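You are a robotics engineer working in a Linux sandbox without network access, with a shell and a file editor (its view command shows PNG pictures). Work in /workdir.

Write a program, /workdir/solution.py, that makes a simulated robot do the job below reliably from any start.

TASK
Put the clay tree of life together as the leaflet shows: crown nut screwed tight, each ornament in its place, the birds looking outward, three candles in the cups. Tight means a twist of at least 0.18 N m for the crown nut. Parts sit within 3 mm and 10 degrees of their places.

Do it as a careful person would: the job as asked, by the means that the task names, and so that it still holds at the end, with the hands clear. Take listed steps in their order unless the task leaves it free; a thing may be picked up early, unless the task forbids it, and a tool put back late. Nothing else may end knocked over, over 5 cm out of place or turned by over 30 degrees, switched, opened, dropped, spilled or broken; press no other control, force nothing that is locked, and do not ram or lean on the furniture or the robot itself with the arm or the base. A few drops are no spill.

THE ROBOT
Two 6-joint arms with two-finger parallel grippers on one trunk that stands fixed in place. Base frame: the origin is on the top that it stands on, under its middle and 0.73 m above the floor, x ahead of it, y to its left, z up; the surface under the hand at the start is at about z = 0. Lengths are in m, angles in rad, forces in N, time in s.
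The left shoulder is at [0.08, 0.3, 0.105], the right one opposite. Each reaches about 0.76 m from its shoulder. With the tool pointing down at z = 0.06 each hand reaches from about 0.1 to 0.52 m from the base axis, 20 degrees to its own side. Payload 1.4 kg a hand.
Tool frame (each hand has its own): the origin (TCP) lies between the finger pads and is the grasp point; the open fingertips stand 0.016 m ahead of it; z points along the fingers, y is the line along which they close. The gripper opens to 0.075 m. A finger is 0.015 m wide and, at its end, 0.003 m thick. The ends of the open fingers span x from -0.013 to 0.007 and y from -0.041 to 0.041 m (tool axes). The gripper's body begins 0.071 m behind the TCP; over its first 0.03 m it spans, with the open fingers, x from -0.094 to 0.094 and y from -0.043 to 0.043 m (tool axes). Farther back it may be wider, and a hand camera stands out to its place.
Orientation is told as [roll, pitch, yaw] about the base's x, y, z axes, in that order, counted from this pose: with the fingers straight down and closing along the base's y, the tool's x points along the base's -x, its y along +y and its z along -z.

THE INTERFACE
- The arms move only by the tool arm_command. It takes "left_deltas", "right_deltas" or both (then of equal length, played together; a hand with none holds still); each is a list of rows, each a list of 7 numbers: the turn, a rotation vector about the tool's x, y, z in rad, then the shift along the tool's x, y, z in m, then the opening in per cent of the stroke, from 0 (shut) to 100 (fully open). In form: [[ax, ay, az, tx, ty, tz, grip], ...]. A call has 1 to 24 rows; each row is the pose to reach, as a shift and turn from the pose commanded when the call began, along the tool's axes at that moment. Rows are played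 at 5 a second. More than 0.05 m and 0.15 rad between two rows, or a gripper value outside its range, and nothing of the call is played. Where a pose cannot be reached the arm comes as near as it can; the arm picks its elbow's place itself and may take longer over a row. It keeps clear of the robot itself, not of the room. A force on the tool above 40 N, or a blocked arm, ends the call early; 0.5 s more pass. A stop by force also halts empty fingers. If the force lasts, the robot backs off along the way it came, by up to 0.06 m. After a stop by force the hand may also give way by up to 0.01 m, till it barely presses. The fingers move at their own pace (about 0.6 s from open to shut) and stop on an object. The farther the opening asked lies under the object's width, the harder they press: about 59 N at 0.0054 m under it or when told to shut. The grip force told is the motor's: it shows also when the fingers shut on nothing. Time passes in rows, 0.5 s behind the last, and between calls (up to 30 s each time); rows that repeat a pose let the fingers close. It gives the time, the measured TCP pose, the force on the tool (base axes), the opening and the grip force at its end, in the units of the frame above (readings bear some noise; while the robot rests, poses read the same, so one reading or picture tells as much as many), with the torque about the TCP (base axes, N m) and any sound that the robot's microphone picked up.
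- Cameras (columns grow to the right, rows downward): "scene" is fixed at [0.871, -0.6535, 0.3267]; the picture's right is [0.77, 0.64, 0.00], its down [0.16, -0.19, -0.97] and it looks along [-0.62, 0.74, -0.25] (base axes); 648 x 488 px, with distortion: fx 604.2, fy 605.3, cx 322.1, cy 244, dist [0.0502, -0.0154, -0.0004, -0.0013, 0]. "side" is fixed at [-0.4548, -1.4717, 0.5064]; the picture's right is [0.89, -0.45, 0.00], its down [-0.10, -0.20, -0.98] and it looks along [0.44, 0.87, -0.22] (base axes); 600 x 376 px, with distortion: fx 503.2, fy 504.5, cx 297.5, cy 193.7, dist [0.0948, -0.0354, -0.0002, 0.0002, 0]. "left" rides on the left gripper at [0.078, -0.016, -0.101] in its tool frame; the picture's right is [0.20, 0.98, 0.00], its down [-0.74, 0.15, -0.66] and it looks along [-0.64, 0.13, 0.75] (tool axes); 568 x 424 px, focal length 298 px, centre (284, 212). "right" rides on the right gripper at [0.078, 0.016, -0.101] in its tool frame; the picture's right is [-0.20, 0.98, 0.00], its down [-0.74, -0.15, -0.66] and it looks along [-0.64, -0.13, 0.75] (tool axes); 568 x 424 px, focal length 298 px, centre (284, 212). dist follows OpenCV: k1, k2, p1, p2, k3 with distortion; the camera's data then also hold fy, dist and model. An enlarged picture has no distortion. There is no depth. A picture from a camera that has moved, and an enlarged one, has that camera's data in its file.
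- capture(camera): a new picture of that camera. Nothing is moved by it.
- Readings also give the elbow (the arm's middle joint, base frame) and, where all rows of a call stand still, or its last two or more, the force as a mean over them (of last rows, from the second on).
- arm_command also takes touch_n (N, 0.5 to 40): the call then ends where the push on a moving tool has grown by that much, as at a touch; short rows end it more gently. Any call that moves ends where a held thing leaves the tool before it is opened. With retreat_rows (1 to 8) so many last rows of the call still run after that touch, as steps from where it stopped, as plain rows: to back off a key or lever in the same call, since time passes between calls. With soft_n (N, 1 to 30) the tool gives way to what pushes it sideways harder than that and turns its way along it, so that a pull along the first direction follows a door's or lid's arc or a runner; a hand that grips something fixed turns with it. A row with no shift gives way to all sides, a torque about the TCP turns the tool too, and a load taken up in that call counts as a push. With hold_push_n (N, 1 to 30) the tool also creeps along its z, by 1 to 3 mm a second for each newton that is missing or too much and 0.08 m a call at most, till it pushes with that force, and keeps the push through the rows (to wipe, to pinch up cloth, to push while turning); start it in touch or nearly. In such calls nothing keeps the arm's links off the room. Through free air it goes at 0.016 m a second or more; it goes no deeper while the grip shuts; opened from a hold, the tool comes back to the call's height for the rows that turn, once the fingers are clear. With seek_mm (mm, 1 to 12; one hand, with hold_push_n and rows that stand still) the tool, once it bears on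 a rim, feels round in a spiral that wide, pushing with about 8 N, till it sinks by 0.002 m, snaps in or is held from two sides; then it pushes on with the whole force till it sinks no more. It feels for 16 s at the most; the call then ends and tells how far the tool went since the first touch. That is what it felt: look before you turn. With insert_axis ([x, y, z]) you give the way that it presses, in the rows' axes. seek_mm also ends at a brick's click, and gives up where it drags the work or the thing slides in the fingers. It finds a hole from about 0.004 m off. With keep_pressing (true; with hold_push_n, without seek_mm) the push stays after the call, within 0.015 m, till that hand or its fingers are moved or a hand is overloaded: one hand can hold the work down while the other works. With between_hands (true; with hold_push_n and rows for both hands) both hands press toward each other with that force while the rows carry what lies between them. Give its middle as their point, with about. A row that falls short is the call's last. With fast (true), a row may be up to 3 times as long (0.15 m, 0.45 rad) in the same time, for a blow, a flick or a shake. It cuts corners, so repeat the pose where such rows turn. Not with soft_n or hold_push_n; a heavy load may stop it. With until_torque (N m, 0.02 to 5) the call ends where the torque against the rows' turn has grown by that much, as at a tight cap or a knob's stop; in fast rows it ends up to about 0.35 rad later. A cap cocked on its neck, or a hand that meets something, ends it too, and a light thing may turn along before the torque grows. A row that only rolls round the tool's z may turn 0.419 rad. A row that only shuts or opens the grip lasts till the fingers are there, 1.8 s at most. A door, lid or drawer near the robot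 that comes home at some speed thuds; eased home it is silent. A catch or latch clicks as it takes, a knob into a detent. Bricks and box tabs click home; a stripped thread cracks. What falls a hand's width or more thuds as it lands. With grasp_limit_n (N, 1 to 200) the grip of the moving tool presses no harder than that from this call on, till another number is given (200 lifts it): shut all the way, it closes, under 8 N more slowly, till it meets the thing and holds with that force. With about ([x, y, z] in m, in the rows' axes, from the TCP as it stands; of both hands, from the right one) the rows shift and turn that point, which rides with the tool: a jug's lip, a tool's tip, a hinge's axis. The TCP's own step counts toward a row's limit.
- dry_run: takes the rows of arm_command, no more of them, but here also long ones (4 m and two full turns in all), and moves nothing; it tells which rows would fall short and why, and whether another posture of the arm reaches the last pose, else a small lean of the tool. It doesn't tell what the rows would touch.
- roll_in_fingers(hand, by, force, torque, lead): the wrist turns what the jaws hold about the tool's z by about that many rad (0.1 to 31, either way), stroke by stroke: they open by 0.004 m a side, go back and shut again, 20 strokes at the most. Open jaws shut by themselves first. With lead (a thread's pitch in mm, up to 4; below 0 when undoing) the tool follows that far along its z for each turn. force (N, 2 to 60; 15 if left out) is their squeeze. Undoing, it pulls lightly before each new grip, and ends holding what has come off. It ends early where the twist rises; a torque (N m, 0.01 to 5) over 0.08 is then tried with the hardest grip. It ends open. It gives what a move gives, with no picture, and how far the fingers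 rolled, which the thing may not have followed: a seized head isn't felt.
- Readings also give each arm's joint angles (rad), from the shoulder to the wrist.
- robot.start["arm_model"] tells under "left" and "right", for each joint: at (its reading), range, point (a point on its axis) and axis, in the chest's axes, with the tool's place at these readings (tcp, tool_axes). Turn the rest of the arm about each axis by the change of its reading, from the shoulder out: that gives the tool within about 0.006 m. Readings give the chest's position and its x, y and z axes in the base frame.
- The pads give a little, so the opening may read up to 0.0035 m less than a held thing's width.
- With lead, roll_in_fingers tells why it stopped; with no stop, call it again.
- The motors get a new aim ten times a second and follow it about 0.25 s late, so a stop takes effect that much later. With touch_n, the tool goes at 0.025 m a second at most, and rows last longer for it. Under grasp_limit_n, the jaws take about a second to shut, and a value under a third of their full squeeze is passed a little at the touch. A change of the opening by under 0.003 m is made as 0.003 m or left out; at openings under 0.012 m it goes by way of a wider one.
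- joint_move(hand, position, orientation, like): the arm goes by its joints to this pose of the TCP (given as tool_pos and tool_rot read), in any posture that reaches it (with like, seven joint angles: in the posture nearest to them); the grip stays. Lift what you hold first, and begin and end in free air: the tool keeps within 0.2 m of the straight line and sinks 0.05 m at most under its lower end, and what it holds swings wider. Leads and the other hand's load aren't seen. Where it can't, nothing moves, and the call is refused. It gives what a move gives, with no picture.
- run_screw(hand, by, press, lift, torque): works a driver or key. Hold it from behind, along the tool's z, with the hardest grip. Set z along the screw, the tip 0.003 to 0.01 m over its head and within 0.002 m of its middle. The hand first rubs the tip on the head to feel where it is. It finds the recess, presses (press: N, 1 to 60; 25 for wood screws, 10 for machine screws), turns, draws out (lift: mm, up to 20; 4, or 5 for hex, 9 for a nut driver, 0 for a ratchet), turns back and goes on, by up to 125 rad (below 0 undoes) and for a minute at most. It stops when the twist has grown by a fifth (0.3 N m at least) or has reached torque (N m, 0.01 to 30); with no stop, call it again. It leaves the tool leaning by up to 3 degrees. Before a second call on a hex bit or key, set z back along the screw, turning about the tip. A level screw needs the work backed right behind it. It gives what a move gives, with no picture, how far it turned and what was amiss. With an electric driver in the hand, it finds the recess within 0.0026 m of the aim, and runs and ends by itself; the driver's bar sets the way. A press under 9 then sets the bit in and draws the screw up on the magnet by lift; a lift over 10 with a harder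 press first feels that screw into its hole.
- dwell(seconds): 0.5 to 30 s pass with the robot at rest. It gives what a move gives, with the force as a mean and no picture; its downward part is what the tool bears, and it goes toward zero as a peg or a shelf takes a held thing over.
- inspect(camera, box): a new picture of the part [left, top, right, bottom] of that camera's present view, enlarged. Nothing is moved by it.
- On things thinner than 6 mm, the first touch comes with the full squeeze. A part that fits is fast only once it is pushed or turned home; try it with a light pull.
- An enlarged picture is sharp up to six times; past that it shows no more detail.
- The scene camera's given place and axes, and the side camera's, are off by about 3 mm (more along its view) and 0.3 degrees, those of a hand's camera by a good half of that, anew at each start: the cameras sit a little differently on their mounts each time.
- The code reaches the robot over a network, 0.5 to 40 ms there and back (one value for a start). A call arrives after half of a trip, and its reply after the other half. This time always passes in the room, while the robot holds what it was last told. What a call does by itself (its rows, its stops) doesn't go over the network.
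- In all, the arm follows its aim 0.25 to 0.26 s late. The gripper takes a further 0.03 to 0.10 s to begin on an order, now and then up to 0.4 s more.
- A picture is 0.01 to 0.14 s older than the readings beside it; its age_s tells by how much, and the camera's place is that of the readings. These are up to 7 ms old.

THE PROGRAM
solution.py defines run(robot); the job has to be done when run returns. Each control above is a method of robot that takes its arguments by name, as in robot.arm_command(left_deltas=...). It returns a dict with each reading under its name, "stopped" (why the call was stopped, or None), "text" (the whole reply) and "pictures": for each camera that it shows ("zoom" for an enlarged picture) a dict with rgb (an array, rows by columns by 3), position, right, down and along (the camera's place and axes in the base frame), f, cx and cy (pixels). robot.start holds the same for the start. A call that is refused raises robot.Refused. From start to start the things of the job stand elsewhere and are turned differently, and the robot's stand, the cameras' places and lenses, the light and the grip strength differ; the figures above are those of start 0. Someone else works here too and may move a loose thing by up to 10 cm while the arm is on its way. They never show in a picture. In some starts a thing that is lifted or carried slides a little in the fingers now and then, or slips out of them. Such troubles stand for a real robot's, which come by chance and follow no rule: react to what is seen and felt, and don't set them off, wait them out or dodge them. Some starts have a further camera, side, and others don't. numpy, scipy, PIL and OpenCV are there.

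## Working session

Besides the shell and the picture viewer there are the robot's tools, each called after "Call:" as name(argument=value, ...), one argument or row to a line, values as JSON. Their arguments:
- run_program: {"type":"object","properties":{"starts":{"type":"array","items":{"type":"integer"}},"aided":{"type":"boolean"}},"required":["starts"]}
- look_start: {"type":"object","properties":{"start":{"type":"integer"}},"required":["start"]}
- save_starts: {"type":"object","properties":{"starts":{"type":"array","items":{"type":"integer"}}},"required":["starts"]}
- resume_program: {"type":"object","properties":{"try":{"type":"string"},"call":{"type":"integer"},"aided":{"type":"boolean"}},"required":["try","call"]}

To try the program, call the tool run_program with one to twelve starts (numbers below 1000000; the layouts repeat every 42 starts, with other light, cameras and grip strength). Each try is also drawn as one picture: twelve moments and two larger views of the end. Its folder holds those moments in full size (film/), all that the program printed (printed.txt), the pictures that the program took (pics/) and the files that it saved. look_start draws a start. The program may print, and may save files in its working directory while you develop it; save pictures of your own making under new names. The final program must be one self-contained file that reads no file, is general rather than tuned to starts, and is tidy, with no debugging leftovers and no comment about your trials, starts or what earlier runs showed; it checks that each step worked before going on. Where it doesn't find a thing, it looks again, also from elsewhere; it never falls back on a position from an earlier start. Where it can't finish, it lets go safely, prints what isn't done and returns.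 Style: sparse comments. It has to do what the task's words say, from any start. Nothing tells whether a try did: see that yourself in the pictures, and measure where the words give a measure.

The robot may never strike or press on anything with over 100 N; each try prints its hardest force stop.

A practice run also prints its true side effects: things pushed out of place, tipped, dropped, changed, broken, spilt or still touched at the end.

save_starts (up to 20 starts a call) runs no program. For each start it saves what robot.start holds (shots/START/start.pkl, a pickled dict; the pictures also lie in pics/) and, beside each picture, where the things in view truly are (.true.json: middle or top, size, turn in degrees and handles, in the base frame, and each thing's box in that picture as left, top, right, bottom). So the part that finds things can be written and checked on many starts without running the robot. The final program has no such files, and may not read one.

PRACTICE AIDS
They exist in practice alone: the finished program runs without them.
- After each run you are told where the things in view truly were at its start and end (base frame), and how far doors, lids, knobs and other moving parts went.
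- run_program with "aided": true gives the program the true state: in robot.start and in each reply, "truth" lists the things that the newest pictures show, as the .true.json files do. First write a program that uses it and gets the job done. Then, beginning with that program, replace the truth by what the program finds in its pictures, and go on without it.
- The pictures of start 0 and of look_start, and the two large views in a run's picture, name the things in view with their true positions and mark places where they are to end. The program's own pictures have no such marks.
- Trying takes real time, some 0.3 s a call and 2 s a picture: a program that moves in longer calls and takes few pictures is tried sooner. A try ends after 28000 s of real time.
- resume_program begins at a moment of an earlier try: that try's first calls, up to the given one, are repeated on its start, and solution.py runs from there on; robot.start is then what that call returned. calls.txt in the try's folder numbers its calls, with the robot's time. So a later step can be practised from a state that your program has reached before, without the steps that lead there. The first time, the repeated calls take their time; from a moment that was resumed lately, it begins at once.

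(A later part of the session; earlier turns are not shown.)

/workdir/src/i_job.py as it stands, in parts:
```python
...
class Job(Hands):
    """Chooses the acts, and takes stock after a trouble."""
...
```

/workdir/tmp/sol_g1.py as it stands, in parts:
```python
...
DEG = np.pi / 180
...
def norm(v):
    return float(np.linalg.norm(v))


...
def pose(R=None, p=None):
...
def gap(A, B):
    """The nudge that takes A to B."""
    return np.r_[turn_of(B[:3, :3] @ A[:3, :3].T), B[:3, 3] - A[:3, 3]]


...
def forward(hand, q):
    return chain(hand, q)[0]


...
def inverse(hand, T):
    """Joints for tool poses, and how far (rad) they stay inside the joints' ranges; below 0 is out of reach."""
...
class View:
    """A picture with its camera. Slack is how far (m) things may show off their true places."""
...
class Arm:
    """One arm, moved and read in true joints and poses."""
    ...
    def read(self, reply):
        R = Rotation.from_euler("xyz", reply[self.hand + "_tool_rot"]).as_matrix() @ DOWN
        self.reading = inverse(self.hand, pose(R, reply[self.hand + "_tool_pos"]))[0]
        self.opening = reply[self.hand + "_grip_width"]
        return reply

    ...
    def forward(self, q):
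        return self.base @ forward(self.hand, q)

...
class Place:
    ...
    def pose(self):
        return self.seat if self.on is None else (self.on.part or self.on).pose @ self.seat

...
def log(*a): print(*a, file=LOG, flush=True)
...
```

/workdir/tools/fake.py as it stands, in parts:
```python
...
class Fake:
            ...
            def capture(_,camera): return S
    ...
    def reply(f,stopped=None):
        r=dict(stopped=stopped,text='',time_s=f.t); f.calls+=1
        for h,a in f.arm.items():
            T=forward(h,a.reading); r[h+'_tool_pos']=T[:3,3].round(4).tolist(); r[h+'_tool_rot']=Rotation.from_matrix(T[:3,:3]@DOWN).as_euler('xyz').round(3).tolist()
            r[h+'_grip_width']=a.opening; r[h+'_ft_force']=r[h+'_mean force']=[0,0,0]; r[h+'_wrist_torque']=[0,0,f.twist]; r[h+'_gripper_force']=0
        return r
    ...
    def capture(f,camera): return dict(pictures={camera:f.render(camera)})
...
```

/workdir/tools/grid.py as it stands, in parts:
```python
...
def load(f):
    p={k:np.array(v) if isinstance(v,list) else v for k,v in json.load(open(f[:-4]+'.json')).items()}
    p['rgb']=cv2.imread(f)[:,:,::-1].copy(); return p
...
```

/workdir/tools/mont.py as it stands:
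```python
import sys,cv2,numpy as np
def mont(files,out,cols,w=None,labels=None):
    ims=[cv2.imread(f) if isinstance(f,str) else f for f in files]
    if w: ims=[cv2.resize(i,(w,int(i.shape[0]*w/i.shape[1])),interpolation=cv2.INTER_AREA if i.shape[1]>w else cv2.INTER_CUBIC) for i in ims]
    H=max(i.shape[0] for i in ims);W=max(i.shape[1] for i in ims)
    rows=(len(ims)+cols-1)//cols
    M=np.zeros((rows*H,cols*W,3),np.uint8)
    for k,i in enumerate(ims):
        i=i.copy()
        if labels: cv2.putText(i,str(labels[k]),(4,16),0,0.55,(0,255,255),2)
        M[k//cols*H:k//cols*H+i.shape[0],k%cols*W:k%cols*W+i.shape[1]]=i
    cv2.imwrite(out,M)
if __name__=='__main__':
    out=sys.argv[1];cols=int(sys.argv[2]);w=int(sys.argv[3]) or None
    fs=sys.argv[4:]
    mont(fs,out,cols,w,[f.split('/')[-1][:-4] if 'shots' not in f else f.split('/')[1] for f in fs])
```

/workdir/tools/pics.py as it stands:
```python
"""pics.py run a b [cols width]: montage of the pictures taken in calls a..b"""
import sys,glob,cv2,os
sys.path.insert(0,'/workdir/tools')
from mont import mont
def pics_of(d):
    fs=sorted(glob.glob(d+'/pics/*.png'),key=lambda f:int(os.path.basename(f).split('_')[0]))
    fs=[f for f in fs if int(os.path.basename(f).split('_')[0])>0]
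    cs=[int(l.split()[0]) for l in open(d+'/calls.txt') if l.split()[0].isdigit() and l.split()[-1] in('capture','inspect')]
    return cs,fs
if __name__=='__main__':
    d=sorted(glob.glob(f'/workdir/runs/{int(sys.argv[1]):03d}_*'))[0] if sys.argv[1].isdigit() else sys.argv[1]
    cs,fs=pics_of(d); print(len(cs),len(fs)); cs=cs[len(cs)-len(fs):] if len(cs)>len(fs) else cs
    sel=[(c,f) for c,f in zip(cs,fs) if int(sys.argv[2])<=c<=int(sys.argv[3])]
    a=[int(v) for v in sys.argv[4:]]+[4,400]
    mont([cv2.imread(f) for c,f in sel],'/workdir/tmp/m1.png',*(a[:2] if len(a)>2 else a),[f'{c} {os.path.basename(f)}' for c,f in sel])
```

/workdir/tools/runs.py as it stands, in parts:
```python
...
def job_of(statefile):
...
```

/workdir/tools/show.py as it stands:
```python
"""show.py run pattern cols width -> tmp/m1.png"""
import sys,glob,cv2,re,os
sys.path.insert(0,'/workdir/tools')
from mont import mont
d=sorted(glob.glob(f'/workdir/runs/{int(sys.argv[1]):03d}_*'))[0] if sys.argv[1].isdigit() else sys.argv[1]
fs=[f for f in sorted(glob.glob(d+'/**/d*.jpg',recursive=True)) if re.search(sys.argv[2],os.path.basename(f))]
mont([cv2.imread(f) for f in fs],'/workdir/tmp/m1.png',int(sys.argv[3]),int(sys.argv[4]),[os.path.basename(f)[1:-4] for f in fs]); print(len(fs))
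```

View /workdir/runs/031_start116/film.png

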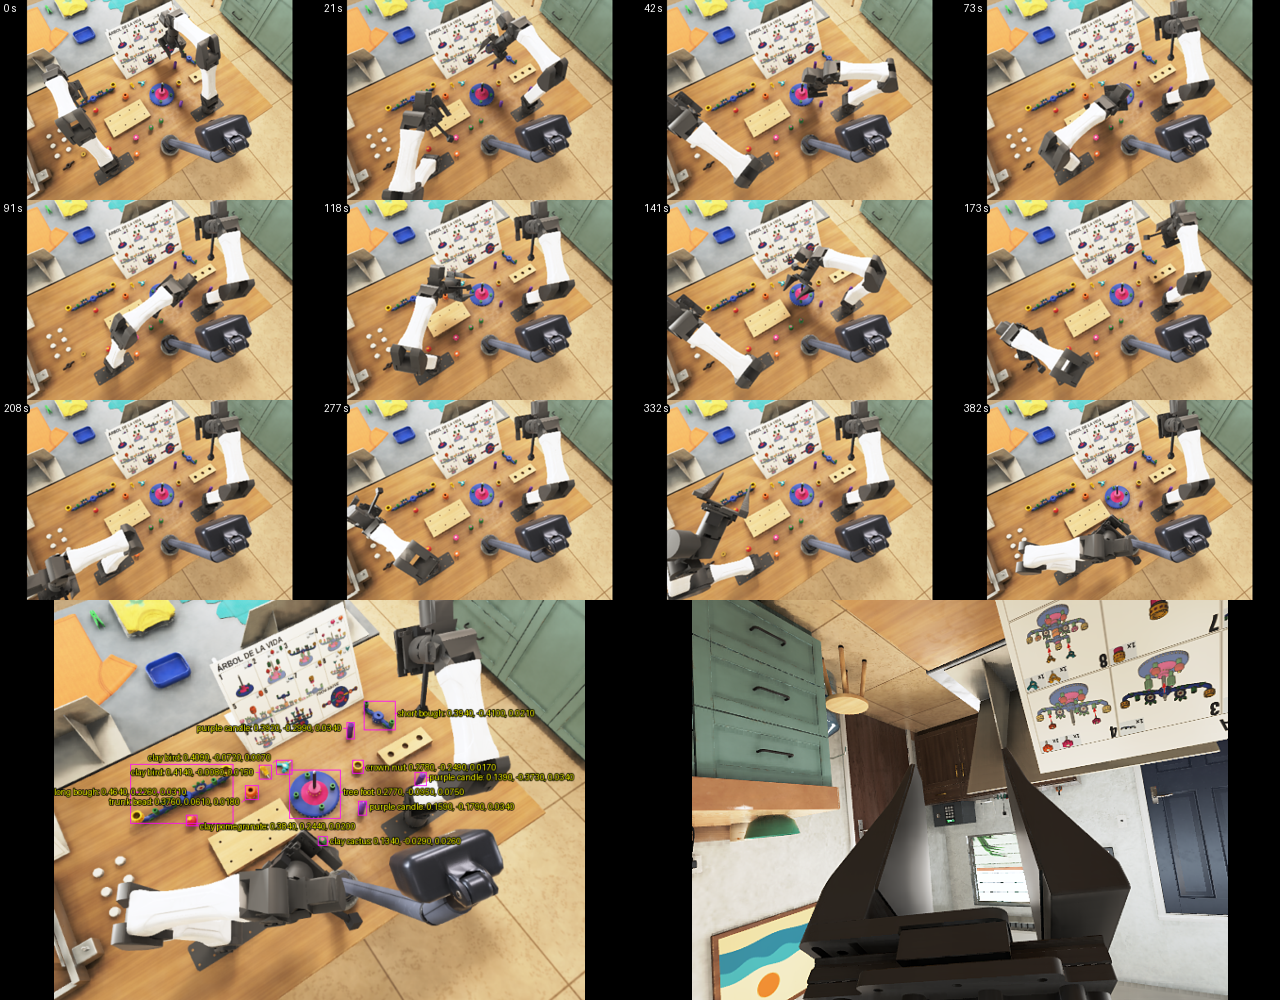

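```bash
cd /workdir && cat > tmp/dbg_track.py <<'EOF'
_send = Arm.send
def send(self, aims, **o):
    q0 = self.reading.copy(); first = self.aim
    r = _send(self, aims, **o)
    x = gap(self.aim, forward(self.hand, self.reading)); Q, room = inverse(self.hand, np.array([first] + list(aims)))
    log('      sent', self.hand, len(aims), 'off mm', round(norm(x[3:]) * 1e3), 'deg', round(norm(x[:3]) / DEG, 1), 'least room', round(room.min(), 3), 'c', JOB.robot.n, 'text', len(self.reply['text']))
    if norm(x[3:]) > 0.03 or norm(x[:3]) > 0.15:
        log(self.reply['text']); log(np.array2string(np.c_[Q, room], precision=3)); log('reading', np.array2string(self.reading, precision=3), 'bias', np.array2string(self.bias, precision=3))
        BAD.append(1)
        if len(BAD) > 1: raise SystemExit
    return r
BAD = []
Arm.send = send
Job.finish = lambda self: None
EOF
cat tools/build.py; python tools/build.py tmp/dbg_track.py
```

```text
#!/usr/bin/env python
"""build.py [script.py [state.pkl]] -> solution.py (final form without arguments)"""
import sys,glob,base64,zlib
src=''.join(open(f).read() for f in sorted(glob.glob('/workdir/src/?_*.py')))
if len(sys.argv)>1:
    src+=open('/workdir/tools/harness.py').read()
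    src+='\nSTATE = %r\n'%(base64.b64encode(zlib.compress(open(sys.argv[2],'rb').read())).decode() if len(sys.argv)>2 else None)
    src+=open(sys.argv[1]).read()
compile(src,'solution.py','exec')
open('/workdir/solution.py','w').write(src); print(src.count('\n'),'lines')
2614 lines
```

Call:
run_program(
  starts=[116],
)

```text
start 116: the program ran to its end; ended at 571 s after 447 calls; force stops 0; side effects: none; picture: runs/032_start116/film.png
truly, at the start (base frame, m): tree foot middle [0.276, -0.126, 0.075], turned -87.0 degrees; long bough middle [0.464, 0.226, 0.031], turned 90.0 degrees; trunk bead middle [0.376, 0.061, 0.018], turned 159.0 degrees; short bough middle [0.394, -0.41, 0.021], turned -166.0 degrees; clay cactus middle [0.134, -0.029, 0.026], turned 94.0 degrees; clay pomegranate middle [0.154, 0.28, 0.02], turned 170.0 degrees; clay flower middle [0.056, 0.169, 0.016], turned -84.0 degrees; clay bird middle [0.409, -0.072, 0.007], turned -168.0 degrees; clay bird middle [0.414, -0.008, 0.015], turned 7.0 degrees; clay flower middle [0.13, 0.131, 0.016], turned 26.0 degrees; clay cactus middle [0.131, 0.037, 0.026], turned -126.0 degrees; clay pomegranate middle [0.384, 0.244, 0.02], turned 7.0 degrees; purple candle middle [0.159, -0.179, 0.034], turned 83.0 degrees; purple candle middle [0.139, -0.373, 0.034], turned -41.0 degrees; purple candle middle [0.392, -0.299, 0.034], turned 27.0 degrees; crown nut middle [0.278, -0.249, 0.017], turned -83.0 degrees
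truly, at the end (base frame, m): tree foot middle [0.277, -0.096, 0.075], turned -59.0 degrees; long bough middle [0.464, 0.226, 0.031], turned 90.0 degrees; trunk bead middle [0.376, 0.061, 0.018], turned 159.0 degrees; short bough middle [0.394, -0.41, 0.021], turned -166.0 degrees; clay cactus middle [0.134, -0.029, 0.026], turned 94.0 degrees; clay pomegranate middle [0.154, 0.28, 0.02], turned 170.0 degrees; clay flower middle [0.056, 0.169, 0.016], turned -84.0 degrees; clay bird middle [0.409, -0.072, 0.007], turned -168.0 degrees; clay bird middle [0.414, -0.008, 0.015], turned 7.0 degrees; clay flower middle [0.13, 0.131, 0.016], turned 26.0 degrees; clay cactus middle [0.131, 0.037, 0.026], turned -126.0 degrees; clay pomegranate middle [0.262, 0.301, 0.014], turned 169.0 degrees; purple candle middle [0.159, -0.179, 0.034], turned 83.0 degrees; purple candle middle [0.139, -0.373, 0.034], turned -41.0 degrees; purple candle middle [0.392, -0.299, 0.034], turned 27.0 degrees; crown nut middle [0.278, -0.249, 0.017], turned -83.0 degrees
front left pomegranate: the front left pomegranate does not go in
[call 447 t 571 real 634] pics 198
```

```bash
cd /workdir && grep -n "sent" runs/032_start116/log.txt | awk '$7>12 || $9>4' | head -20 | cut -c1-150; echo; grep -n "^[A-Z]\|carry\|!!\|searched" runs/032_start116/log.txt | cut -c1-200 | head -40; tail -50 runs/032_start116/log.txt | cut -c1-400; diff <(grep -v "sent" runs/032_start116/log.txt | sed 's/real [0-9]*//' | head -90) <(sed 's/real [0-9]*//' runs/031_start116/log.txt | head -90) | head -12 | cut -c1-200
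```

```text
563:      sent left 16 off mm 15 deg 2.6 least room 0.113 c 436 text 938
565:      sent left 3 off mm 14 deg 2.1 least room 0.179 c 438 text 799
566:      sent left 2 off mm 13 deg 2.0 least room 0.173 c 439 text 800
569:      sent left 4 off mm 19 deg 1.6 least room 0.292 c 442 text 930
571:      sent left 3 off mm 28 deg 2.2 least room 0.382 c 444 text 927
572:      sent left 3 off mm 37 deg 2.6 least room 0.376 c 445 text 924
599:      sent left 1 off mm 37 deg 2.4 least room 0.376 c 446 text 864
626:      sent left 1 off mm 37 deg 2.6 least room 0.376 c 447 text 861

1:BEGIN foot [call 2 t 0 real 3]
149:   searched: missing [] unsure ['candle'] [call 177 t 232 real 224]
153:STAND_FOOT foot [call 177 t 232 real 231]
155:FILL foot [call 177 t 232 real 233]
156:  carry foot [ 285.5 -129.3   74.5] tilt 0 right cost 0.58 w 9.000000000000002 in part 20 on table 20 -> foot [288. -96.  -0.] [call 177 t 232 real 234]
181:STAND_FOOT foot [call 195 t 265 real 266]
182:FILL front left pomegranate [call 195 t 265 real 266]
183:  carry pomegranate [399.4 240.7  22. ] tilt 0 left cost 3.82 w 28.0 in part 40 on table 40 -> front left pomegranate [232.5 -89.2  21.6] [call 195 t 265 real 267]
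308:  !! TROUBLE Trouble the front left pomegranate does not go in ['fill', 'carry', 'insert'] [call 272 t 330 real 361]
410:  !! TROUBLE Trouble the front left pomegranate does not go in ['fill', 'carry', 'insert'] [call 321 t 386 real 439]
501:  !! TROUBLE Trouble the front left pomegranate does not go in ['fill', 'carry', 'insert'] [call 366 t 434 real 510]
502:RECOVER front left pomegranate [call 366 t 434 real 510]
560:   searched: missing [] unsure [] [call 435 t 558 real 623]
561:FILL front left pomegranate [call 435 t 558 real 623]
562:  carry pomegranate [165.3 279.5  22. ] tilt 0 left cost 4.36 w 28.0 in part 10 on table 10 -> front left pomegranate [231.9 -90.7  21.6] [call 435 t 558 real 623]
left_tool_rot: [0.056, 0.243, 0.934]
left_ft_force: [0.6, 0.9, 4.2]
left_mean force: [0.29, 0.44, 2.61]
left_wrist_torque: [0.02, -0.02, 0.0]
left_grip_width: 0.0258
left_gripper_force: 24.9
left_joint angles: [-0.257, -0.314, 0.0, 2.475, 1.206, 1.463, 0.658]
left_elbow: [0.0, 0.284, 0.356]
right_tool_pos: [0.3177, -0.3895, 0.2958]
right_tool_rot: [0.024, -0.721, -0.333]
right_ft_force: [0.9, -0.1, 0.4]
right_mean force: [0.24, -0.05, 0.47]
right_wrist_torque: [0.06, -0.03, 0.04]
right_grip_width: 0.0751
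right_gripper_force: 0.0
right_joint angles: [-0.356, -0.297, 0.0, 1.482, 1.236, 1.531, -0.017]
right_elbow: [0.0069, -0.2799, 0.3581]
left joints allow a turn about the tool's z of: [0.698, -0.698]
chest position: [0.0, -0.0001, 0.1051]
chest axes: [[1.0, 0.0, 0.0], [0.0, 1.0, 0.0], [0.0, 0.0, 1.0]]
[[ 0.263 -0.289  2.611  1.088 -0.104  0.656  0.376]
 [ 0.263 -0.289  2.611  1.088 -0.104  0.656  0.376]]
reading [ 0.257 -0.314  2.475  1.206 -0.107  0.658] bias [ 0.011  0.019  0.12  -0.085  0.012 -0.007]
    pinch 28.0 -> 25.8 24.9
      sent left 1 off mm 37 deg 2.6 least room 0.376 c 447 text 861
time_s: 570.6
left_tool_pos: [0.1573, 0.2794, 0.0468]
left_tool_rot: [0.054, 0.241, 0.932]
left_ft_force: [1.2, 1.0, 0.8]
left_mean force: [0.71, 0.42, 0.56]
left_wrist_torque: [-0.03, 0.02, 0.0]
left_grip_width: 0.0428
left_gripper_force: 0.1
left_joint angles: [-0.255, -0.316, 0.0, 2.477, 1.204, 1.464, 0.658]
left_elbow: [0.0, 0.284, 0.356]
right_tool_pos: [0.3177, -0.3895, 0.2958]
right_tool_rot: [0.024, -0.721, -0.333]
right_ft_force: [0.3, -0.4, 0.4]
right_mean force: [0.33, 0.09, 0.14]
right_wrist_torque: [-0.01, -0.03, 0.02]
right_grip_width: 0.0751
right_gripper_force: 0.0
right_joint angles: [-0.356, -0.297, 0.0, 1.482, 1.236, 1.531, -0.017]
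right_elbow: [0.0069, -0.2799, 0.3581]
left joints allow a turn about the tool's z of: [0.698, 0.0]
chest position: [0.0, -0.0001, 0.1051]
chest axes: [[1.0, 0.0, 0.0], [0.0, 1.0, 0.0], [0.0, 0.0, 1.0]]
[[ 0.263 -0.289  2.611  1.088 -0.104  0.656  0.376]
 [ 0.263 -0.289  2.611  1.088 -0.104  0.656  0.376]]
reading [ 0.256 -0.315  2.475  1.204 -0.107  0.658] bias [ 0.011  0.019  0.12  -0.085  0.012 -0.007]
2,4c2,4
<       disc 0.16 [392. 280.   0.]
<       disc 0.06 [ 632. -320.    0.]
<       disc 0.77 [272. -80.   0.]
---
>       disc 0.16 [392. 224.   0.]
>       disc 0.07 [ 632. -320.    0.]
>       disc 0.83 [272. -80.   0.]
6,7c6,7
<       disc 0.16 [384. 288.   0.]
<       disc 0.91 [ 264. -128.    0.]
---
```

```bash
cd /workdir && sed -n '560,600p' runs/032_start116/log.txt | cut -c1-330 | grep -v "^right_\|^chest\|^left_[wgef]"; ls runs/031_start116 | grep -v "^d0\|^state"; cat > tmp/t16.py <<'EOF'
exec(open('tools/dev.py').read()); exec(open('tools/runs.py').read())
job=job_of('runs/031_start116/state_0187_fill_foot.pkl')
cs,fs=pics_of('runs/031_start116'); cs=cs[len(cs)-len(fs):]
calls=[l.split() for l in open('runs/031_start116/calls.txt')]
tm={int(c[0]):c[1] for c in calls if c and c[0].isdigit()}
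for c,f in zip(cs,fs):
    if c>55 and 'left' in f and c<160:
        pic=json.load(open(f[:-3]+'json')); pic['rgb']=np.zeros((4,4,3)); v=View(pic); a=job.arms[0]
        q,room=inverse('left',v.pose@inv(a.told_lens)); print(c,tm[c],q,round(float(room),2),v.pose[:3,3])
EOF
python tmp/t16.py; awk '$1>=108 && $1<=135 {printf "%s:%s:%s ", $1,$2,substr($4,1,3)}' runs/031_start116/calls.txt
```

```text
   searched: missing [] unsure [] [call 435 t 558 real 623]
FILL front left pomegranate [call 435 t 558 real 623]
  carry pomegranate [165.3 279.5  22. ] tilt 0 left cost 4.36 w 28.0 in part 10 on table 10 -> front left pomegranate [231.9 -90.7  21.6] [call 435 t 558 real 623]
      sent left 16 off mm 15 deg 2.6 least room 0.113 c 436 text 938
       locate pomegranate 1 0.86 deg [-0.6 -0.   0. ] mm [ 1.9 -1.4 -1.2] d151 c437
      sent left 3 off mm 14 deg 2.1 least room 0.179 c 438 text 799
      sent left 2 off mm 13 deg 2.0 least room 0.173 c 439 text 800
      sent left 4 off mm 12 deg 1.8 least room 0.173 c 440 text 793
       locate pomegranate 2 0.79 deg [ 0.  -0.2  0. ] mm [ 0.8 -0.3  0.3] d152 c441
      sent left 4 off mm 19 deg 1.6 least room 0.292 c 442 text 930
       locate pomegranate 2 0.76 deg [ 0.2 -0.   0. ] mm [-0.  -0.2  0.8] d153 c443
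      sent left 3 off mm 28 deg 2.2 least room 0.382 c 444 text 927
      sent left 3 off mm 37 deg 2.6 least room 0.376 c 445 text 924
time_s: 568.1
left_tool_pos: [0.1572, 0.2793, 0.0472]
left_tool_rot: [0.052, 0.244, 0.927]
left_joint angles: [-0.257, -0.314, 0.0, 2.475, 1.206, 1.461, 0.653]
left hand out of reach, approached as far as the arm can: row 1 (row 1: the arm would meet the robot's body; short by 0.004 m and 0.0 rad)
left joints allow a turn about the tool's z of: [0.698, 0.0]
[[ 0.273 -0.296  2.577  1.123 -0.104  0.644  0.394]
 [ 0.269 -0.294  2.592  1.113 -0.104  0.649  0.384]
 [ 0.263 -0.289  2.611  1.088 -0.104  0.656  0.376]
 [ 0.263 -0.289  2.611  1.088 -0.104  0.656  0.376]]
reading [ 0.257 -0.314  2.474  1.206 -0.109  0.652] bias [ 0.022  0.012  0.086 -0.05   0.012 -0.019]
      sent left 1 off mm 37 deg 2.4 least room 0.376 c 446 text 864
time_s: 569.7
calls.txt
film
film.png
log.txt
pics
printed.txt
solution.py
57 111.0 [-0.23 -0.    1.68  0.91 -0.87  1.6 ] 0.46 [0.32 0.11 0.39]
63 118.3 [-0.7  -0.1   1.77  0.85 -0.65  1.66] 0.4 [0.2  0.01 0.38]
70 122.1 [-0.69 -0.09  1.63  1.14 -0.08  1.31] 0.4 [0.2  0.02 0.31]
92 145.4 [ 0.24 -0.33  1.8   1.34 -0.46  0.44] 0.19 [0.19 0.24 0.31]
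107 162.7 [ 0.04 -0.16  1.65  1.29 -0.12 -1.82] 0.24 [0.34 0.42 0.31]
113 168.9 [-0.   -0.2   1.47  1.42  0.44 -1.51] 0.12 [0.26 0.44 0.41]
115 172.8 [ 0.48 -0.34  2.09  1.4  -0.02 -0.56] 0.14 [0.1  0.38 0.23]
119 182.2 [ 1.03 -0.16  1.7   1.42  0.    0.82] 0.11 [0.24 0.4  0.28]
123 192.8 [-1.12  0.17  1.34  1.17 -0.51  1.87] 0.19 [ 0.11 -0.1   0.39]
126 196.2 [-0.18  0.16  1.26  1.23 -0.4   0.89] 0.31 [0.32 0.13 0.35]
128 200.7 [ 1.33 -0.61  1.97  1.42  0.15 -1.42] 0.11 [-0.04  0.43  0.31]
131 233.9 [-0.2  -0.39  2.11  1.43 -0.48  0.7 ] 0.11 [0.12 0.17 0.28]
133 238.0 [ 0.51 -0.05  1.59  1.08  0.01  1.37] 0.46 [0.39 0.35 0.31]
136 244.2 [-1.06  0.26  1.44  1.16 -0.9   0.81] 0.38 [0.1  0.   0.33]
138 247.3 [-1.07 -0.14  1.6   1.3  -0.11  0.76] 0.23 [0.07 0.08 0.31]
140 250.0 [-1.47 -0.55  2.15  1.41 -0.28  0.59] 0.13 [-0.03  0.24  0.26]
143 259.2 [1.68 0.02 1.52 1.42 0.04 1.67] 0.12 [0.14 0.63 0.3 ]
145 262.8 [ 0.39 -0.42  1.67  1.35 -0.26  1.86] 0.18 [0.31 0.27 0.41]
147 267.3 [-0.29  0.03  1.64  1.43 -0.59  0.66] 0.11 [0.22 0.14 0.32]
149 269.0 [-0.28 -0.05  1.91  1.15 -0.59  0.64] 0.39 [0.2  0.15 0.26]
151 271.4 [-0.61 -0.52  1.79  1.4  -0.51  0.52] 0.14 [0.05 0.19 0.34]
153 276.7 [ 0.4  -0.18  2.18  0.15 -0.13  1.84] 0.22 [0.43 0.33 0.29]
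155 280.0 [ 0.17 -0.11  2.04  0.49 -0.77  1.22] 0.77 [0.33 0.21 0.29]
158 287.6 [-0.62 -0.22  1.68  1.4  -0.02 -1.56] 0.14 [0.31 0.27 0.31]
108:162.8:ins 109:162.9:ins 110:166.4:arm 111:166.4:cap 112:168.9:arm 113:168.9:cap 114:172.8:arm 115:172.8:cap 116:177.4:arm 117:177.5:cap 118:182.1:arm 119:182.2:cap 120:187.5:arm 121:187.5:cap 122:192.8:arm 123:192.8:cap 124:192.9:ins 125:196.1:arm 126:196.2:cap 127:200.6:arm 128:200.7:cap 129:208.1:arm 130:233.9:arm 131:233.9:cap 132:238.0:arm 133:238.0:cap 134:243.5:arm 135:244.2:arm 
```

```bash
cd /workdir && sed -n '183,250p' runs/032_start116/log.txt | grep -v "anchored" | cut -c1-150; sed -n '/^def inverse/,/^def joints_to/p' src/a_geom.py; grep -n "JOINT_LOW" src/a_geom.py | head -2
```

```text
  carry pomegranate [399.4 240.7  22. ] tilt 0 left cost 3.82 w 28.0 in part 40 on table 40 -> front left pomegranate [232.5 -89.2  21.6] [call 195 t 
      sent right 12 off mm 3 deg 0.6 least room 0.302 c 196 text 879
      sent left 11 off mm 3 deg 0.8 least room 0.278 c 197 text 866
       locate pomegranate 1 0.75 deg [-0.3 -0.2  0. ] mm [-2.2 -3.1  1.5] d59 c198
      sent left 2 off mm 2 deg 0.6 least room 0.69 c 199 text 800
      sent left 4 off mm 3 deg 0.6 least room 0.681 c 200 text 790
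       locate pomegranate 2 0.73 deg [ 0.1  0.2 -0. ] mm [ 0.5  0.1 -0.8] d60 c201
      sent left 2 off mm 2 deg 0.7 least room 0.681 c 202 text 791
      sent left 2 off mm 3 deg 0.7 least room 0.681 c 203 text 796
      sent left 4 off mm 4 deg 0.5 least room 0.681 c 204 text 794
       locate pomegranate 2 0.6 deg [ 0.7  1.7 -0. ] mm [ 1.8  0.1 -0.2] d61 c205
      sent left 3 off mm 2 deg 0.6 least room 0.69 c 206 text 794
      sent left 2 off mm 3 deg 0.8 least room 0.726 c 207 text 795
      sent left 1 off mm 2 deg 0.7 least room 0.726 c 208 text 872
    pinch 28.0 -> 26.9 25.6
      sent left 4 off mm 2 deg 0.4 least room 0.726 c 209 text 799
    bear 25.0 off [-1.2 -0.3 -1. ] tilt 0.3 F [0.2, 0.2, -2.2] w 26.9
       fit_load pomegranate 1 0.41 deg [-1.5 -0.4  0. ] mm [-2.   1.2  0.5] d62 c210
       fit_load pomegranate 1 0.12 deg [-0.3 -0.4  0. ] mm [ 0.3  0.9 -0.4] d63 c210
    insert [call 210 t 282 real 283]
      sent left 13 off mm 3 deg 0.8 least room 0.688 c 211 text 873
      sent right 21 off mm 2 deg 0.9 least room 0.102 c 212 text 873
    post 2 [ -29.5 -280.    81. ] own [-126.1   16.2   75. ] [call 212 t 291 real 294]
       follow_host foot 2 0.73 deg [-0.   0.1  0.1] mm [0.6 1.1 0.9]  c214
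       fit_load pomegranate 2 0.58 deg [-0.3  3.5 -0. ] mm [ 0.9 -0.2 -0.8] d64 c214
      sent left 5 off mm 3 deg 0.9 least room 0.688 c 215 text 792
    bear 18.8 off [ 0.2  1.9 -2.6] tilt 0.7 F [1.0, -1.4, 0.5] w 26.9
       fit_load pomegranate 2 0.48 deg [0.7 4.5 0. ] mm [-2.   1.4 -0.2] d66 c217
    load off 4.1
      sent left 5 off mm 3 deg 1.0 least room 0.799 c 218 text 798
    bear 18.8 off [ 0.3 -0.5  0.8] tilt 0.1 F [-0.2, -1.2, 0.5] w 26.9
       fit_load pomegranate 2 0.49 deg [-0.1  0.2  0. ] mm [ 0.2  0.4 -0.8] d68 c220
      sent left 2 off mm 2 deg 1.2 least room 0.815 c 221 text 797
      sent left 2 off mm 3 deg 1.1 least room 0.811 c 222 text 798
      sent left 2 off mm 4 deg 1.1 least room 0.811 c 223 text 798
      sent left 2 off mm 2 deg 0.4 least room 0.811 c 224 text 802
    bear 17.3 off [ 1.  -0.3  1.3] tilt 0.3 F [-0.2, -0.2, -0.1] w 26.9
    descend [call 224 t 298 real 308]
      sent left 3 off mm 6 deg 1.3 least room 0.828 c 225 text 792
    bear 10.3 off [0.7 1.5 3.2] tilt 0.7 F [-1.8, 0.9, 6.4] w 26.9
       fit_load pomegranate 2 0.47 deg [-0.4 -0.4 -0. ] mm [-1.8 -0.7  0.8] d70 c227
      sent left 3 off mm 2 deg 0.4 least room 0.816 c 228 text 798
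    bear 6.0 off [0.3 0.2 0.4] tilt 0.3 F [-0.2, 0.0, -1.2] w 26.9
      sent left 3 off mm 2 deg 0.7 least room 0.816 c 229 text 795
    bear 18.8 off [0.5 0.  0.5] tilt 0.3 F [0.2, 1.9, -0.4] w 26.9
       fit_load pomegranate 2 0.48 deg [0.4 0.6 0. ] mm [-0.6  0.  -0.8] d72 c231
      sent left 2 off mm 3 deg 1.2 least room 0.816 c 232 text 798
      sent left 2 off mm 4 deg 1.1 least room 0.813 c 233 text 792
      sent left 2 off mm 4 deg 0.7 least room 0.811 c 234 text 797
    bear 17.3 off [-0.2 -0.1 -0.3] tilt 0.3 F [-0.3, 0.4, -1.8] w 26.9
    descend [call 234 t 305 real 318]
      sent left 3 off mm 4 deg 0.2 least room 0.81 c 235 text 796
    bear 10.3 off [ 0.8 -0.3  4. ] tilt 0.6 F [-3.2, 1.1, 5.9] w 26.9
       fit_load pomegranate 2 0.5 deg [-0.7 -0.1 -0. ] mm [-0.2  0.2  0.3] d74 c237
      sent left 3 off mm 3 deg 0.6 least room 0.8 c 238 text 803
    bear 5.7 off [ 1.2 -0.6  1. ] tilt 0.1 F [0.3, -0.2, -0.4] w 26.9
def inverse(hand, T):
    """Joints for tool poses, and how far (rad) they stay inside the joints' ranges; below 0 is out of reach."""
    R = T[..., :3, :3]
    w = T[..., :3, 3] - R @ WRIST_TO_TCP - BASE[hand]
    yaw = np.arctan2(w[..., 1], w[..., 0])
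    M = spin(2, -yaw) @ R @ DOWN
    side = np.arcsin(np.clip(-M[..., 1, 2], -1, 1))
    pitch = np.arctan2(M[..., 0, 2], M[..., 2, 2])
    roll = np.arctan2(M[..., 1, 0], M[..., 1, 1])
    r = np.hypot(w[..., 0], w[..., 1]) + WRIST_DROP * np.sin(pitch) - SHOULDER[0]
    z = w[..., 2] + WRIST_DROP * np.cos(pitch) - SHOULDER[2]
    fore = norm(FOREARM)
    c = (r * r + z * z - UPPER_ARM ** 2 - fore ** 2) / (2 * UPPER_ARM * fore)
    bend = np.arccos(np.clip(c, -1, 1))
    shoulder = np.arctan2(r, z) - np.arctan2(fore * np.sin(bend), UPPER_ARM + fore * np.cos(bend))
    elbow = bend + np.arctan2(FOREARM[2], FOREARM[0])
    q = np.stack([yaw, shoulder, elbow, wrap(pitch + np.pi - shoulder - elbow), side, roll], -1)
    room = np.minimum(q - JOINT_LOW, JOINT_HIGH - q).min(-1)
    room = np.minimum(room, np.where(c < 1, bend - 0.35, -c))
    return q, np.minimum(room, 5 * (np.hypot(w[..., 0], w[..., 1]) - 0.07))
126:JOINT_LOW = np.array([-2.58, -1.536, 0.035, -1.536, -1.536, -2.059])
182:    room = np.minimum(q - JOINT_LOW, JOINT_HIGH - q).min(-1)
```

```bash
cd /workdir && sed -i "s/c>55 and 'left' in f and c<160/c>155 and 'left' in f/" tmp/t16.py && python tmp/t16.py; awk '$1>=156 && $1<=190 {printf "%s:%s:%s ", $1,$2,substr($4,1,3)}' runs/031_start116/calls.txt; python tools/show.py runs/032_start116 "d00(6[1-7]|7[01])" 3 500
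```

```text
158 287.6 [-0.62 -0.22  1.68  1.4  -0.02 -1.56] 0.14 [0.31 0.27 0.31]
161 296.6 [ 0.16 -0.32  1.72  1.32  0.47  1.76] 0.21 [0.35 0.27 0.3 ]
163 301.6 [-0.88 -0.57  2.35  1.42 -0.58  1.1 ] 0.12 [0.01 0.15 0.27]
165 305.9 [ 0.03 -0.41  1.71  1.31 -0.01  1.6 ] 0.23 [0.28 0.19 0.36]
167 310.4 [-0.76 -0.11  1.42  1.38 -0.43  0.66] 0.15 [0.12 0.1  0.36]
170 317.5 [ 1.13 -0.25  1.95  1.38  0.39  1.69] 0.16 [0.24 0.49 0.21]
173 323.9 [-1.   -0.58  2.07  1.42 -0.21  1.36] 0.12 [0.02 0.12 0.29]
178 338.0 [-1.63 -0.12  1.27  1.52  0.63 -0.24] 0.02 [0.1  0.16 0.36]
181 341.4 [-2.04 -0.72  2.    1.53  0.51  1.36] 0.01 [-0.06  0.23  0.25]
184 343.6 [-1.89 -0.89  2.23  1.28  0.45  1.09] 0.04 [-0.04  0.23  0.2 ]
187 347.1 [-1.83 -0.49  1.81  1.44  0.71  1.97] 0.09 [-0.04  0.07  0.3 ]
156:285.4:arm 157:287.6:arm 158:287.6:cap 159:293.0:arm 160:296.6:arm 161:296.6:cap 162:301.6:arm 163:301.6:cap 164:305.9:arm 165:305.9:cap 166:310.3:arm 167:310.4:cap 168:315.8:arm 169:317.5:arm 170:317.5:cap 171:323.0:arm 172:323.9:arm 173:323.9:cap 174:331.7:arm 175:332.5:arm 176:337.2:arm 177:337.9:arm 178:338.0:cap 179:340.6:arm 180:341.4:arm 181:341.4:cap 182:342.2:arm 183:343.5:arm 184:343.6:cap 185:346.2:arm 186:347.1:arm 187:347.1:cap 188:358.5:arm 189:361.6:arm 190:361.6:ins 9
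```

View /workdir/tmp/m1.png

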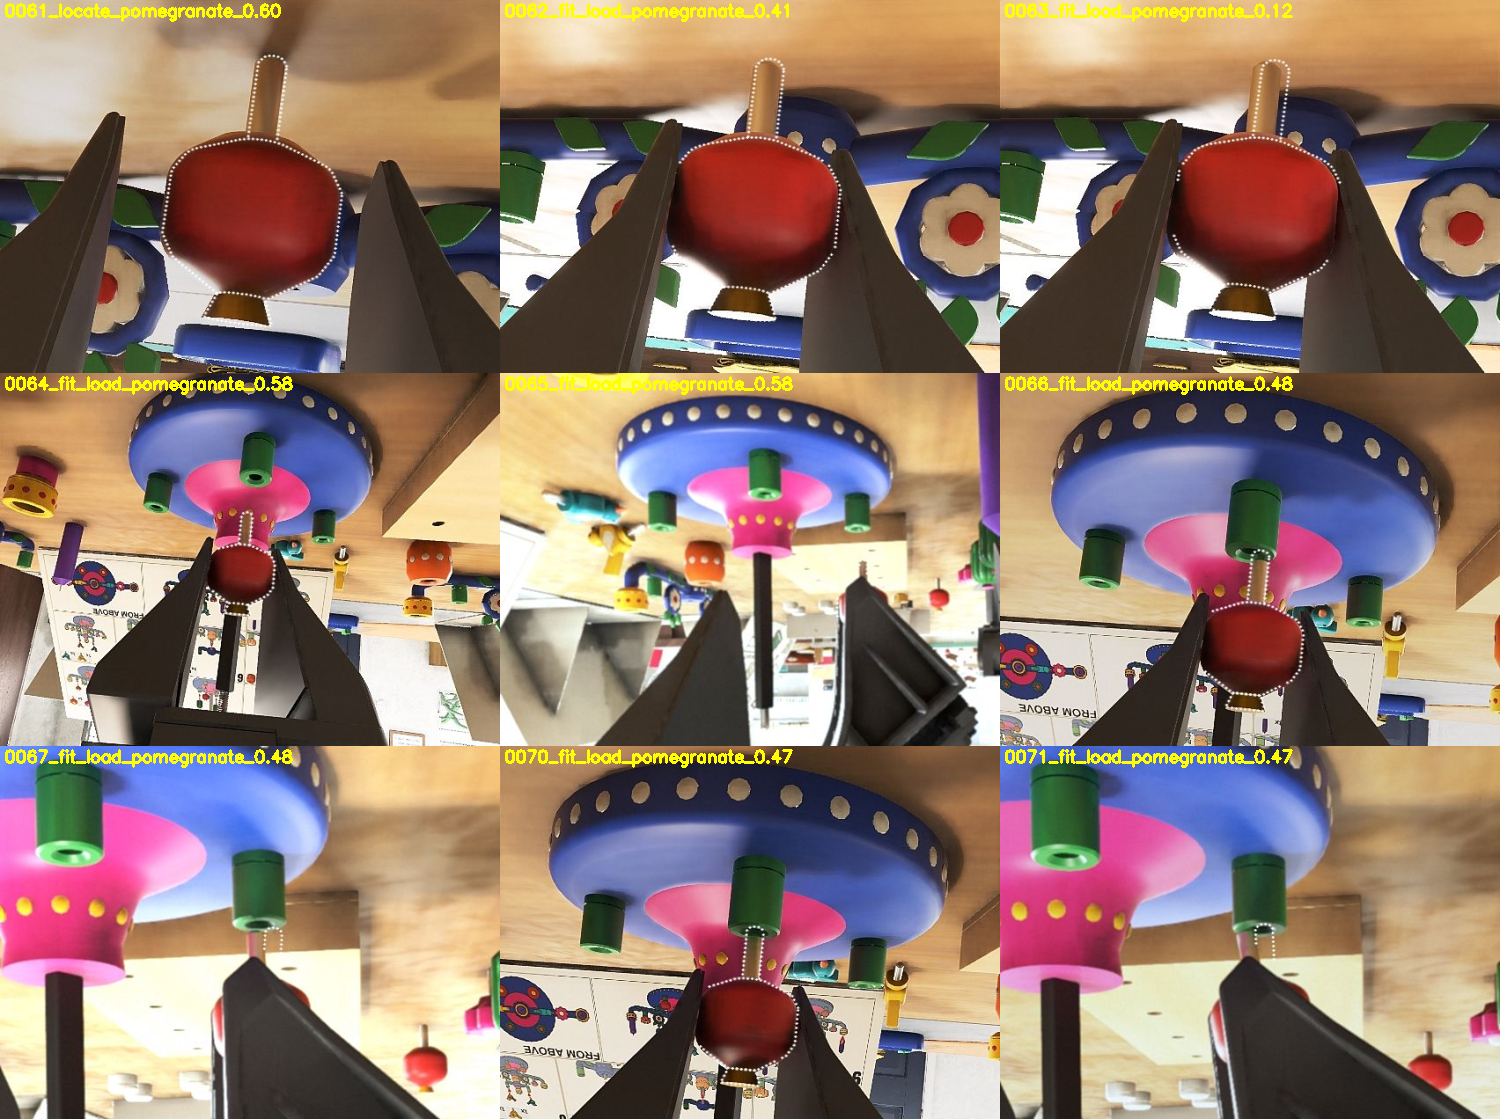

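```bash
cd /workdir && sed -n '/^def contour/,/^def levelled/p' src/c_vision.py | head -150; grep -n "def pin\|def pomegranate" -A4 src/b_shapes.py
```

```text
def contour(view, shape, T, others, step):
    """Points of the shape's visible colour borders: place in the camera's frame, outward normal, both colours."""
    own = outlines(view, shape, T)
    parts = [(*o.samples(step), k) for k, o in enumerate(own) if o.whole]
    if not parts:
        return np.zeros((0, 3)), np.zeros((0, 2)), np.zeros(0, int), np.zeros(0, int)
    X, n = np.vstack([p[0] for p in parts]), np.vstack([p[1] for p in parts])
    owner = np.concatenate([np.full(len(p[0]), p[2]) for p in parts])
    keep = view.holds(view.pixels(X), 4)
    X, n, owner = X[keep], n[keep], owner[keep]
    uv = view.pixels(X)
    shown = own + others
    colours = np.array([o.colour for o in shown] + [-1])
    inner, outer, beyond = first_hit(view, shown, np.vstack([uv - 0.3 * n, uv + 0.7 * n, uv + 3 * n])).reshape(3, -1)
    keep = (inner == owner) & (colours[outer] != colours[owner]) & (colours[beyond] == colours[outer])
    return X[keep], n[keep], colours[owner[keep]], colours[outer[keep]]


def find_borders(view, uv, n, inside, outside, reach):
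    """How far along each normal the border truly lies, and how clear it is (0 to 1)."""
    stride = max(1.0, reach / 14)
    half = int(np.ceil(reach / stride)) + 4
    t = np.arange(-half, half + 1) * stride
    rgb = view.sample(uv[:, None] + t[:, None] * n[:, None])
    own = membership(rgb, inside[:, None], view.wood)
    known = (outside >= 0) & (outside < WOOD) & (inside >= GREY)
    own[known] = 1 - membership(rgb[known], outside[known, None], view.wood)
    sums = np.cumsum(own, 1)
    drop = (2 * sums[:, 3:-3] - sums[:, :-6] - sums[:, 6:]) / 3
    mids = t[3:-3] + stride / 2
    change = np.linalg.norm(rgb[:, 5:-1] + rgb[:, 4:-2] - rgb[:, 3:-3] - rgb[:, 2:-4], axis=2) / 2
    metal = inside == METAL
    drop[metal] = np.minimum(change[metal] / 60, 0.7) * (reach <= 6)
    k = np.argmax(drop * (1 - 0.4 * (mids / t[-1]) ** 2), 1)
    rows = np.arange(len(uv))
    at, clear = mids[k], drop[rows, k]
    if stride == 1:
        fine = np.arange(-3.5, 3.6, 0.5)
        rgb = view.sample(uv[:, None] + (at[:, None] + fine)[..., None] * n[:, None])
        slope = ((rgb[:, 2:] - rgb[:, :-2]) ** 2).sum(2) ** 0.5
        j = 1 + np.argmax((slope * np.exp(-(fine[1:-1] / 3) ** 2))[:, 1:-1], 1)
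        a, b, c = slope[rows, j - 1], slope[rows, j], slope[rows, j + 1]
        at = at + fine[j + 1] + 0.5 * np.clip((c - a) / np.maximum(4 * b - 2 * a - 2 * c, 1e-6), -1, 1)
    return at, np.clip(clear, 0, 1)


def information(turns, shifts, R=np.eye(3), lever=np.zeros(3)):
    """Weights of a belief with these spreads (rad, m) along the axes R; lever leads from its pivot to the thing's middle."""
    A = block_diag(R.T, R.T)
    A[3:, :3] = R.T @ np.cross(lever, np.eye(3)).T
    A /= np.r_[np.broadcast_to(turns, 3), np.broadcast_to(shifts, 3)][:, None]
    return A.T @ A


class Fit:
    """A shape's pose, refined until its borders lie on those of the pictures.
    Each view may also slip sideways by its slack, and show all borders a little too far out or in."""

    def __init__(self, views, kind, T, belief, others, reaches):
        self.pose, self.slips = T, np.zeros((len(views), 3))
        self.weights, self.score = belief, 0.0
        hidden = [view.hands + [o for s, P in others for o in outlines(view, s, P)] for view in views]
        prior = block_diag(belief, *(np.diag(1 / np.square([v.slack, v.slack, 1.5e-4])) for v in views))
        for reach in reaches:
            matches = [m for k, view in enumerate(views) for m in self.match(k, view, kind, hidden[k], reach)]
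            if not matches:
                return
            for _ in range(4):
                c = apply(self.pose, kind.centre)
                J, r, clear, noise, wide = (np.concatenate(v) for v in zip(*[self.errors(c, *m) for m in matches]))
                w = clear ** 2 * (clear > 0.25) / (1 + (r / wide) ** 2) ** 2 / noise ** 2
                off = np.r_[gap(T, self.pose)[:3], c - apply(T, kind.centre), self.slips.ravel()]
                spread = inv(J.T @ (J * w[:, None]) + prior)
                step = -spread @ (J.T @ (w * r) + prior @ off)
                self.pose, self.slips = nudged(self.pose, step[:6], c), self.slips + step[6:].reshape(-1, 3)
        self.weights = inv(spread[:6, :6])
        self.score = float(np.sum((clear > 0.3) * np.exp(-(r / wide) ** 2)) / (len(r) + 8))

    def match(self, k, view, kind, hidden, reach):
        scale = view.scale(apply(self.pose, kind.centre))
        X, n, inside, outside = contour(view, kind.shape, self.pose, hidden, np.clip(scale * kind.radius / 30, 2, 6))
        if len(X) < 8:
            return []
        reach = max(reach * MM * scale, 2.5)
        uv = view.pixels(X) + scale * self.slips[k, :2]
        at, clear = find_borders(view, uv, n, inside, outside, reach)
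        slip = np.zeros((len(X), self.slips.size))
        slip[:, 3 * k:3 * k + 3] = scale * np.c_[n, np.ones(len(X))]
        return [(view, apply(inv(self.pose) @ view.pose, X), n, slip, (uv * n).sum(1) + at, clear, reach)]

    def errors(self, c, view, local, n, slip, goal, clear, reach):
        P = apply(self.pose, local)
        X = apply(inv(view.pose), P)
        g = np.c_[n, -(n * X[:, :2]).sum(1) / X[:, 2]] * (view.f / X[:, 2:]) @ view.pose[:3, :3].T
        r = (view.pixels(X) * n).sum(1) + slip @ self.slips.ravel() - goal
        one = np.ones(len(r))
        return np.c_[np.cross(P - c, g), g, slip], r, clear, one * max(1.5, reach / 3), one * max(1.5, reach / 2)


# ---------------------------------------------------------------- finding things

def painted(view, items, shrink, border=0):
    """The colour that each pixel of a shrunk picture from above should have, or -1; items are shapes with poses."""
    canvas = np.full(view.size[::-1] // shrink + 2 * border, -1, np.int16)
    to_camera = inv(view.pose)
    for piece, X in sorted(((p, apply(T, p.points)) for shape, T in items for p in shape), key=lambda p: p[1][:, 2].max()):
        X = apply(to_camera, X)
        if X[:, 2].min() > 0.01:
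            corners = cv2.convexHull(np.round((view.pixels(X) / shrink + border - 0.5) * 8).astype(np.int32))
            cv2.fillConvexPoly(canvas, corners, int(piece.colour), shift=3)
    return canvas


def grown(mask, radius):
    return cv2.distanceTransform((~mask).astype(np.uint8), cv2.DIST_L2, 3) <= radius


class Patch:
    """Coloured pixels that hang together in a shrunk picture."""

    def __init__(self, view, shrink, colours, covered, mask):
        self.view, self.shrink, self.colours, self.covered, self.mask = view, shrink, colours, covered, mask
        self.pixels = (np.argwhere(mask)[:, ::-1] + 0.5) * shrink
        self.middle = self.pixels.mean(0)
        self.point = meet([view], [self.middle], 0.018)
        self.area = len(self.pixels) * (shrink / view.scale(self.point)) ** 2

    def might_be(self, kind):
        share = ALIKE[kind.colour, self.colours[self.mask]].mean()
        return share > 0.25 and 0.18 < self.area / kind.area < 3.5

    def match(self, kind, T, slip=None):
        """How well a kind in this pose covers the patch, and where its middle then shows.
        It is shifted by the slip (m) if one is given, else onto the patch."""
        canvas, middle = painted(self.view, [(kind.shape, T)], self.shrink, 40), apply(T, kind.centre)
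        v, u = np.nonzero(canvas >= 0)
        own, u, v = canvas[v, u], u - 40, v - 40
        shift = np.zeros(2) if slip is None else slip * self.view.scale(middle) / self.shrink
        for again in range(3 * (slip is None), -1, -1):
            x, y = u + round(shift[0]), v + round(shift[1])
            i = np.flatnonzero((x >= 0) & (y >= 0) & (x < self.mask.shape[1]) & (y < self.mask.shape[0]))
            inside = self.mask[y[i], x[i]].sum()
            i = i[~self.covered[y[i], x[i]] & (own[i] < WOOD)]
            if again and len(i):
                shift = self.middle / self.shrink - 0.5 - [u[i].mean(), v[i].mean()]
        score = ALIKE[own[i], self.colours[y[i], x[i]]].sum() / max(len(i) + len(self.pixels) - inside, 0.6 * len(u), 1)
        return score, self.view.project(middle) + shift * self.shrink


def find_patches(view, known, screens, shrink, scale):
64:def pin():
65-    return lathe(METAL, [(1.7, 0), (2.4, 0.9), (2.4, 15)], sides=16)
66-
67-
68-def socket(x, y, top):
--
100:def pomegranate():
101-    return [pin(), lathe(RED, [(4.8, 15.3), (12.25, 18.7), (14, 21.6), (14, 31.65), (11.9, 35.1), (4, 40)]),
102-            lathe(YELLOW, [(3.9, 40), (5.6, 44.05)], sides=12)]
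103-
104-
```

```bash
cd /workdir && cat > tmp/dbg_text.py <<'EOF'
def run(robot):
    print(robot.start['text'][:1500])
    r = robot.capture(camera='left'); print(r['text'][:200])
EOF
python tools/build.py tmp/dbg_text.py
```

```text
2603 lines
```

Call:
resume_program(
  try="031_start116",
  call=174,
)

```text
start 116: the program ran to its end; ended at 332 s after 1 calls; force stops 0; side effects: none; picture: runs/033_start116/film.png
truly, at the start (base frame, m): tree foot middle [0.276, -0.126, 0.075], turned -87.0 degrees; long bough middle [0.464, 0.226, 0.031], turned 90.0 degrees; trunk bead middle [0.376, 0.061, 0.018], turned 159.0 degrees; short bough middle [0.394, -0.41, 0.021], turned -166.0 degrees; clay cactus middle [0.134, -0.029, 0.026], turned 94.0 degrees; clay pomegranate middle [0.154, 0.28, 0.02], turned 170.0 degrees; clay flower middle [0.056, 0.169, 0.016], turned -84.0 degrees; clay bird middle [0.409, -0.072, 0.007], turned -168.0 degrees; clay bird middle [0.414, -0.008, 0.015], turned 7.0 degrees; clay flower middle [0.13, 0.131, 0.016], turned 26.0 degrees; clay cactus middle [0.131, 0.037, 0.026], turned -126.0 degrees; clay pomegranate middle [0.384, 0.244, 0.02], turned 7.0 degrees; purple candle middle [0.159, -0.179, 0.034], turned 83.0 degrees; purple candle middle [0.139, -0.373, 0.034], turned -41.0 degrees; purple candle middle [0.392, -0.299, 0.034], turned 27.0 degrees; crown nut middle [0.278, -0.249, 0.017], turned -83.0 degrees
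truly, at the end (base frame, m): tree foot middle [0.276, -0.126, 0.075], turned -87.0 degrees; long bough middle [0.464, 0.226, 0.031], turned 90.0 degrees; trunk bead middle [0.376, 0.061, 0.018], turned 159.0 degrees; short bough middle [0.394, -0.41, 0.021], turned -166.0 degrees; clay cactus middle [0.134, -0.029, 0.026], turned 94.0 degrees; clay pomegranate middle [0.154, 0.28, 0.02], turned 170.0 degrees; clay flower middle [0.056, 0.169, 0.016], turned -84.0 degrees; clay bird middle [0.409, -0.072, 0.007], turned -168.0 degrees; clay bird middle [0.414, -0.008, 0.015], turned 7.0 degrees; clay flower middle [0.13, 0.131, 0.016], turned 26.0 degrees; clay cactus middle [0.131, 0.037, 0.026], turned -126.0 degrees; clay pomegranate middle [0.384, 0.244, 0.02], turned 7.0 degrees; purple candle middle [0.159, -0.179, 0.034], turned 83.0 degrees; purple candle middle [0.139, -0.373, 0.034], turned -41.0 degrees; purple candle middle [0.392, -0.299, 0.034], turned 27.0 degrees; crown nut middle [0.278, -0.249, 0.017], turned -83.0 degrees
time_s: 331.7
left_tool_pos: [0.1691, 0.163, 0.5815]
left_tool_rot: [2.117, -1.061, -3.059]
left_ft_force: [-0.7, 0.6, -1.1]
left_wrist_torque: [-0.02, 0.05, 0.0]
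left_grip_width: 0.0751
left_gripper_force: 0.0
left_joint angles: [1.279, -0.644, 0.0, 1.169, 0.78, 1.841, -0.518]
left_elbow: [0.02, 0.4328, 0.3161]
left hand out of reach, approached as far as the arm can: row 22 (row 22: the arm can't take that pose from this posture; short by 0.005 m and 0.017 rad)
right_tool_pos: [0.3174, -0.3898, 0.2961]
right_tool_rot: [0.014, -0.731, -0.33]
right_ft_force: [0.0, -0.1, -0.7]
right_wrist_torque: [0.03, -0.01, 0.0]
right_grip_width: 0.0751
right_gripper_force: 0.0
right_joint angles: [-0.351, -0.305, 0.0, 1.492, 1.223, 1.543, -0.016]
right_elbow: [0.0039, -0.28, 0.357]
left joints allow a turn about the tool's z of: [0.0, 0.0]
chest position: [0.0, -0.0001, 0.1051]
chest axes: [[1.0, 0.0, 0.0], [0.0, 1.0, 0.0], [0.0, 0.0, 1.0]]
taken
```

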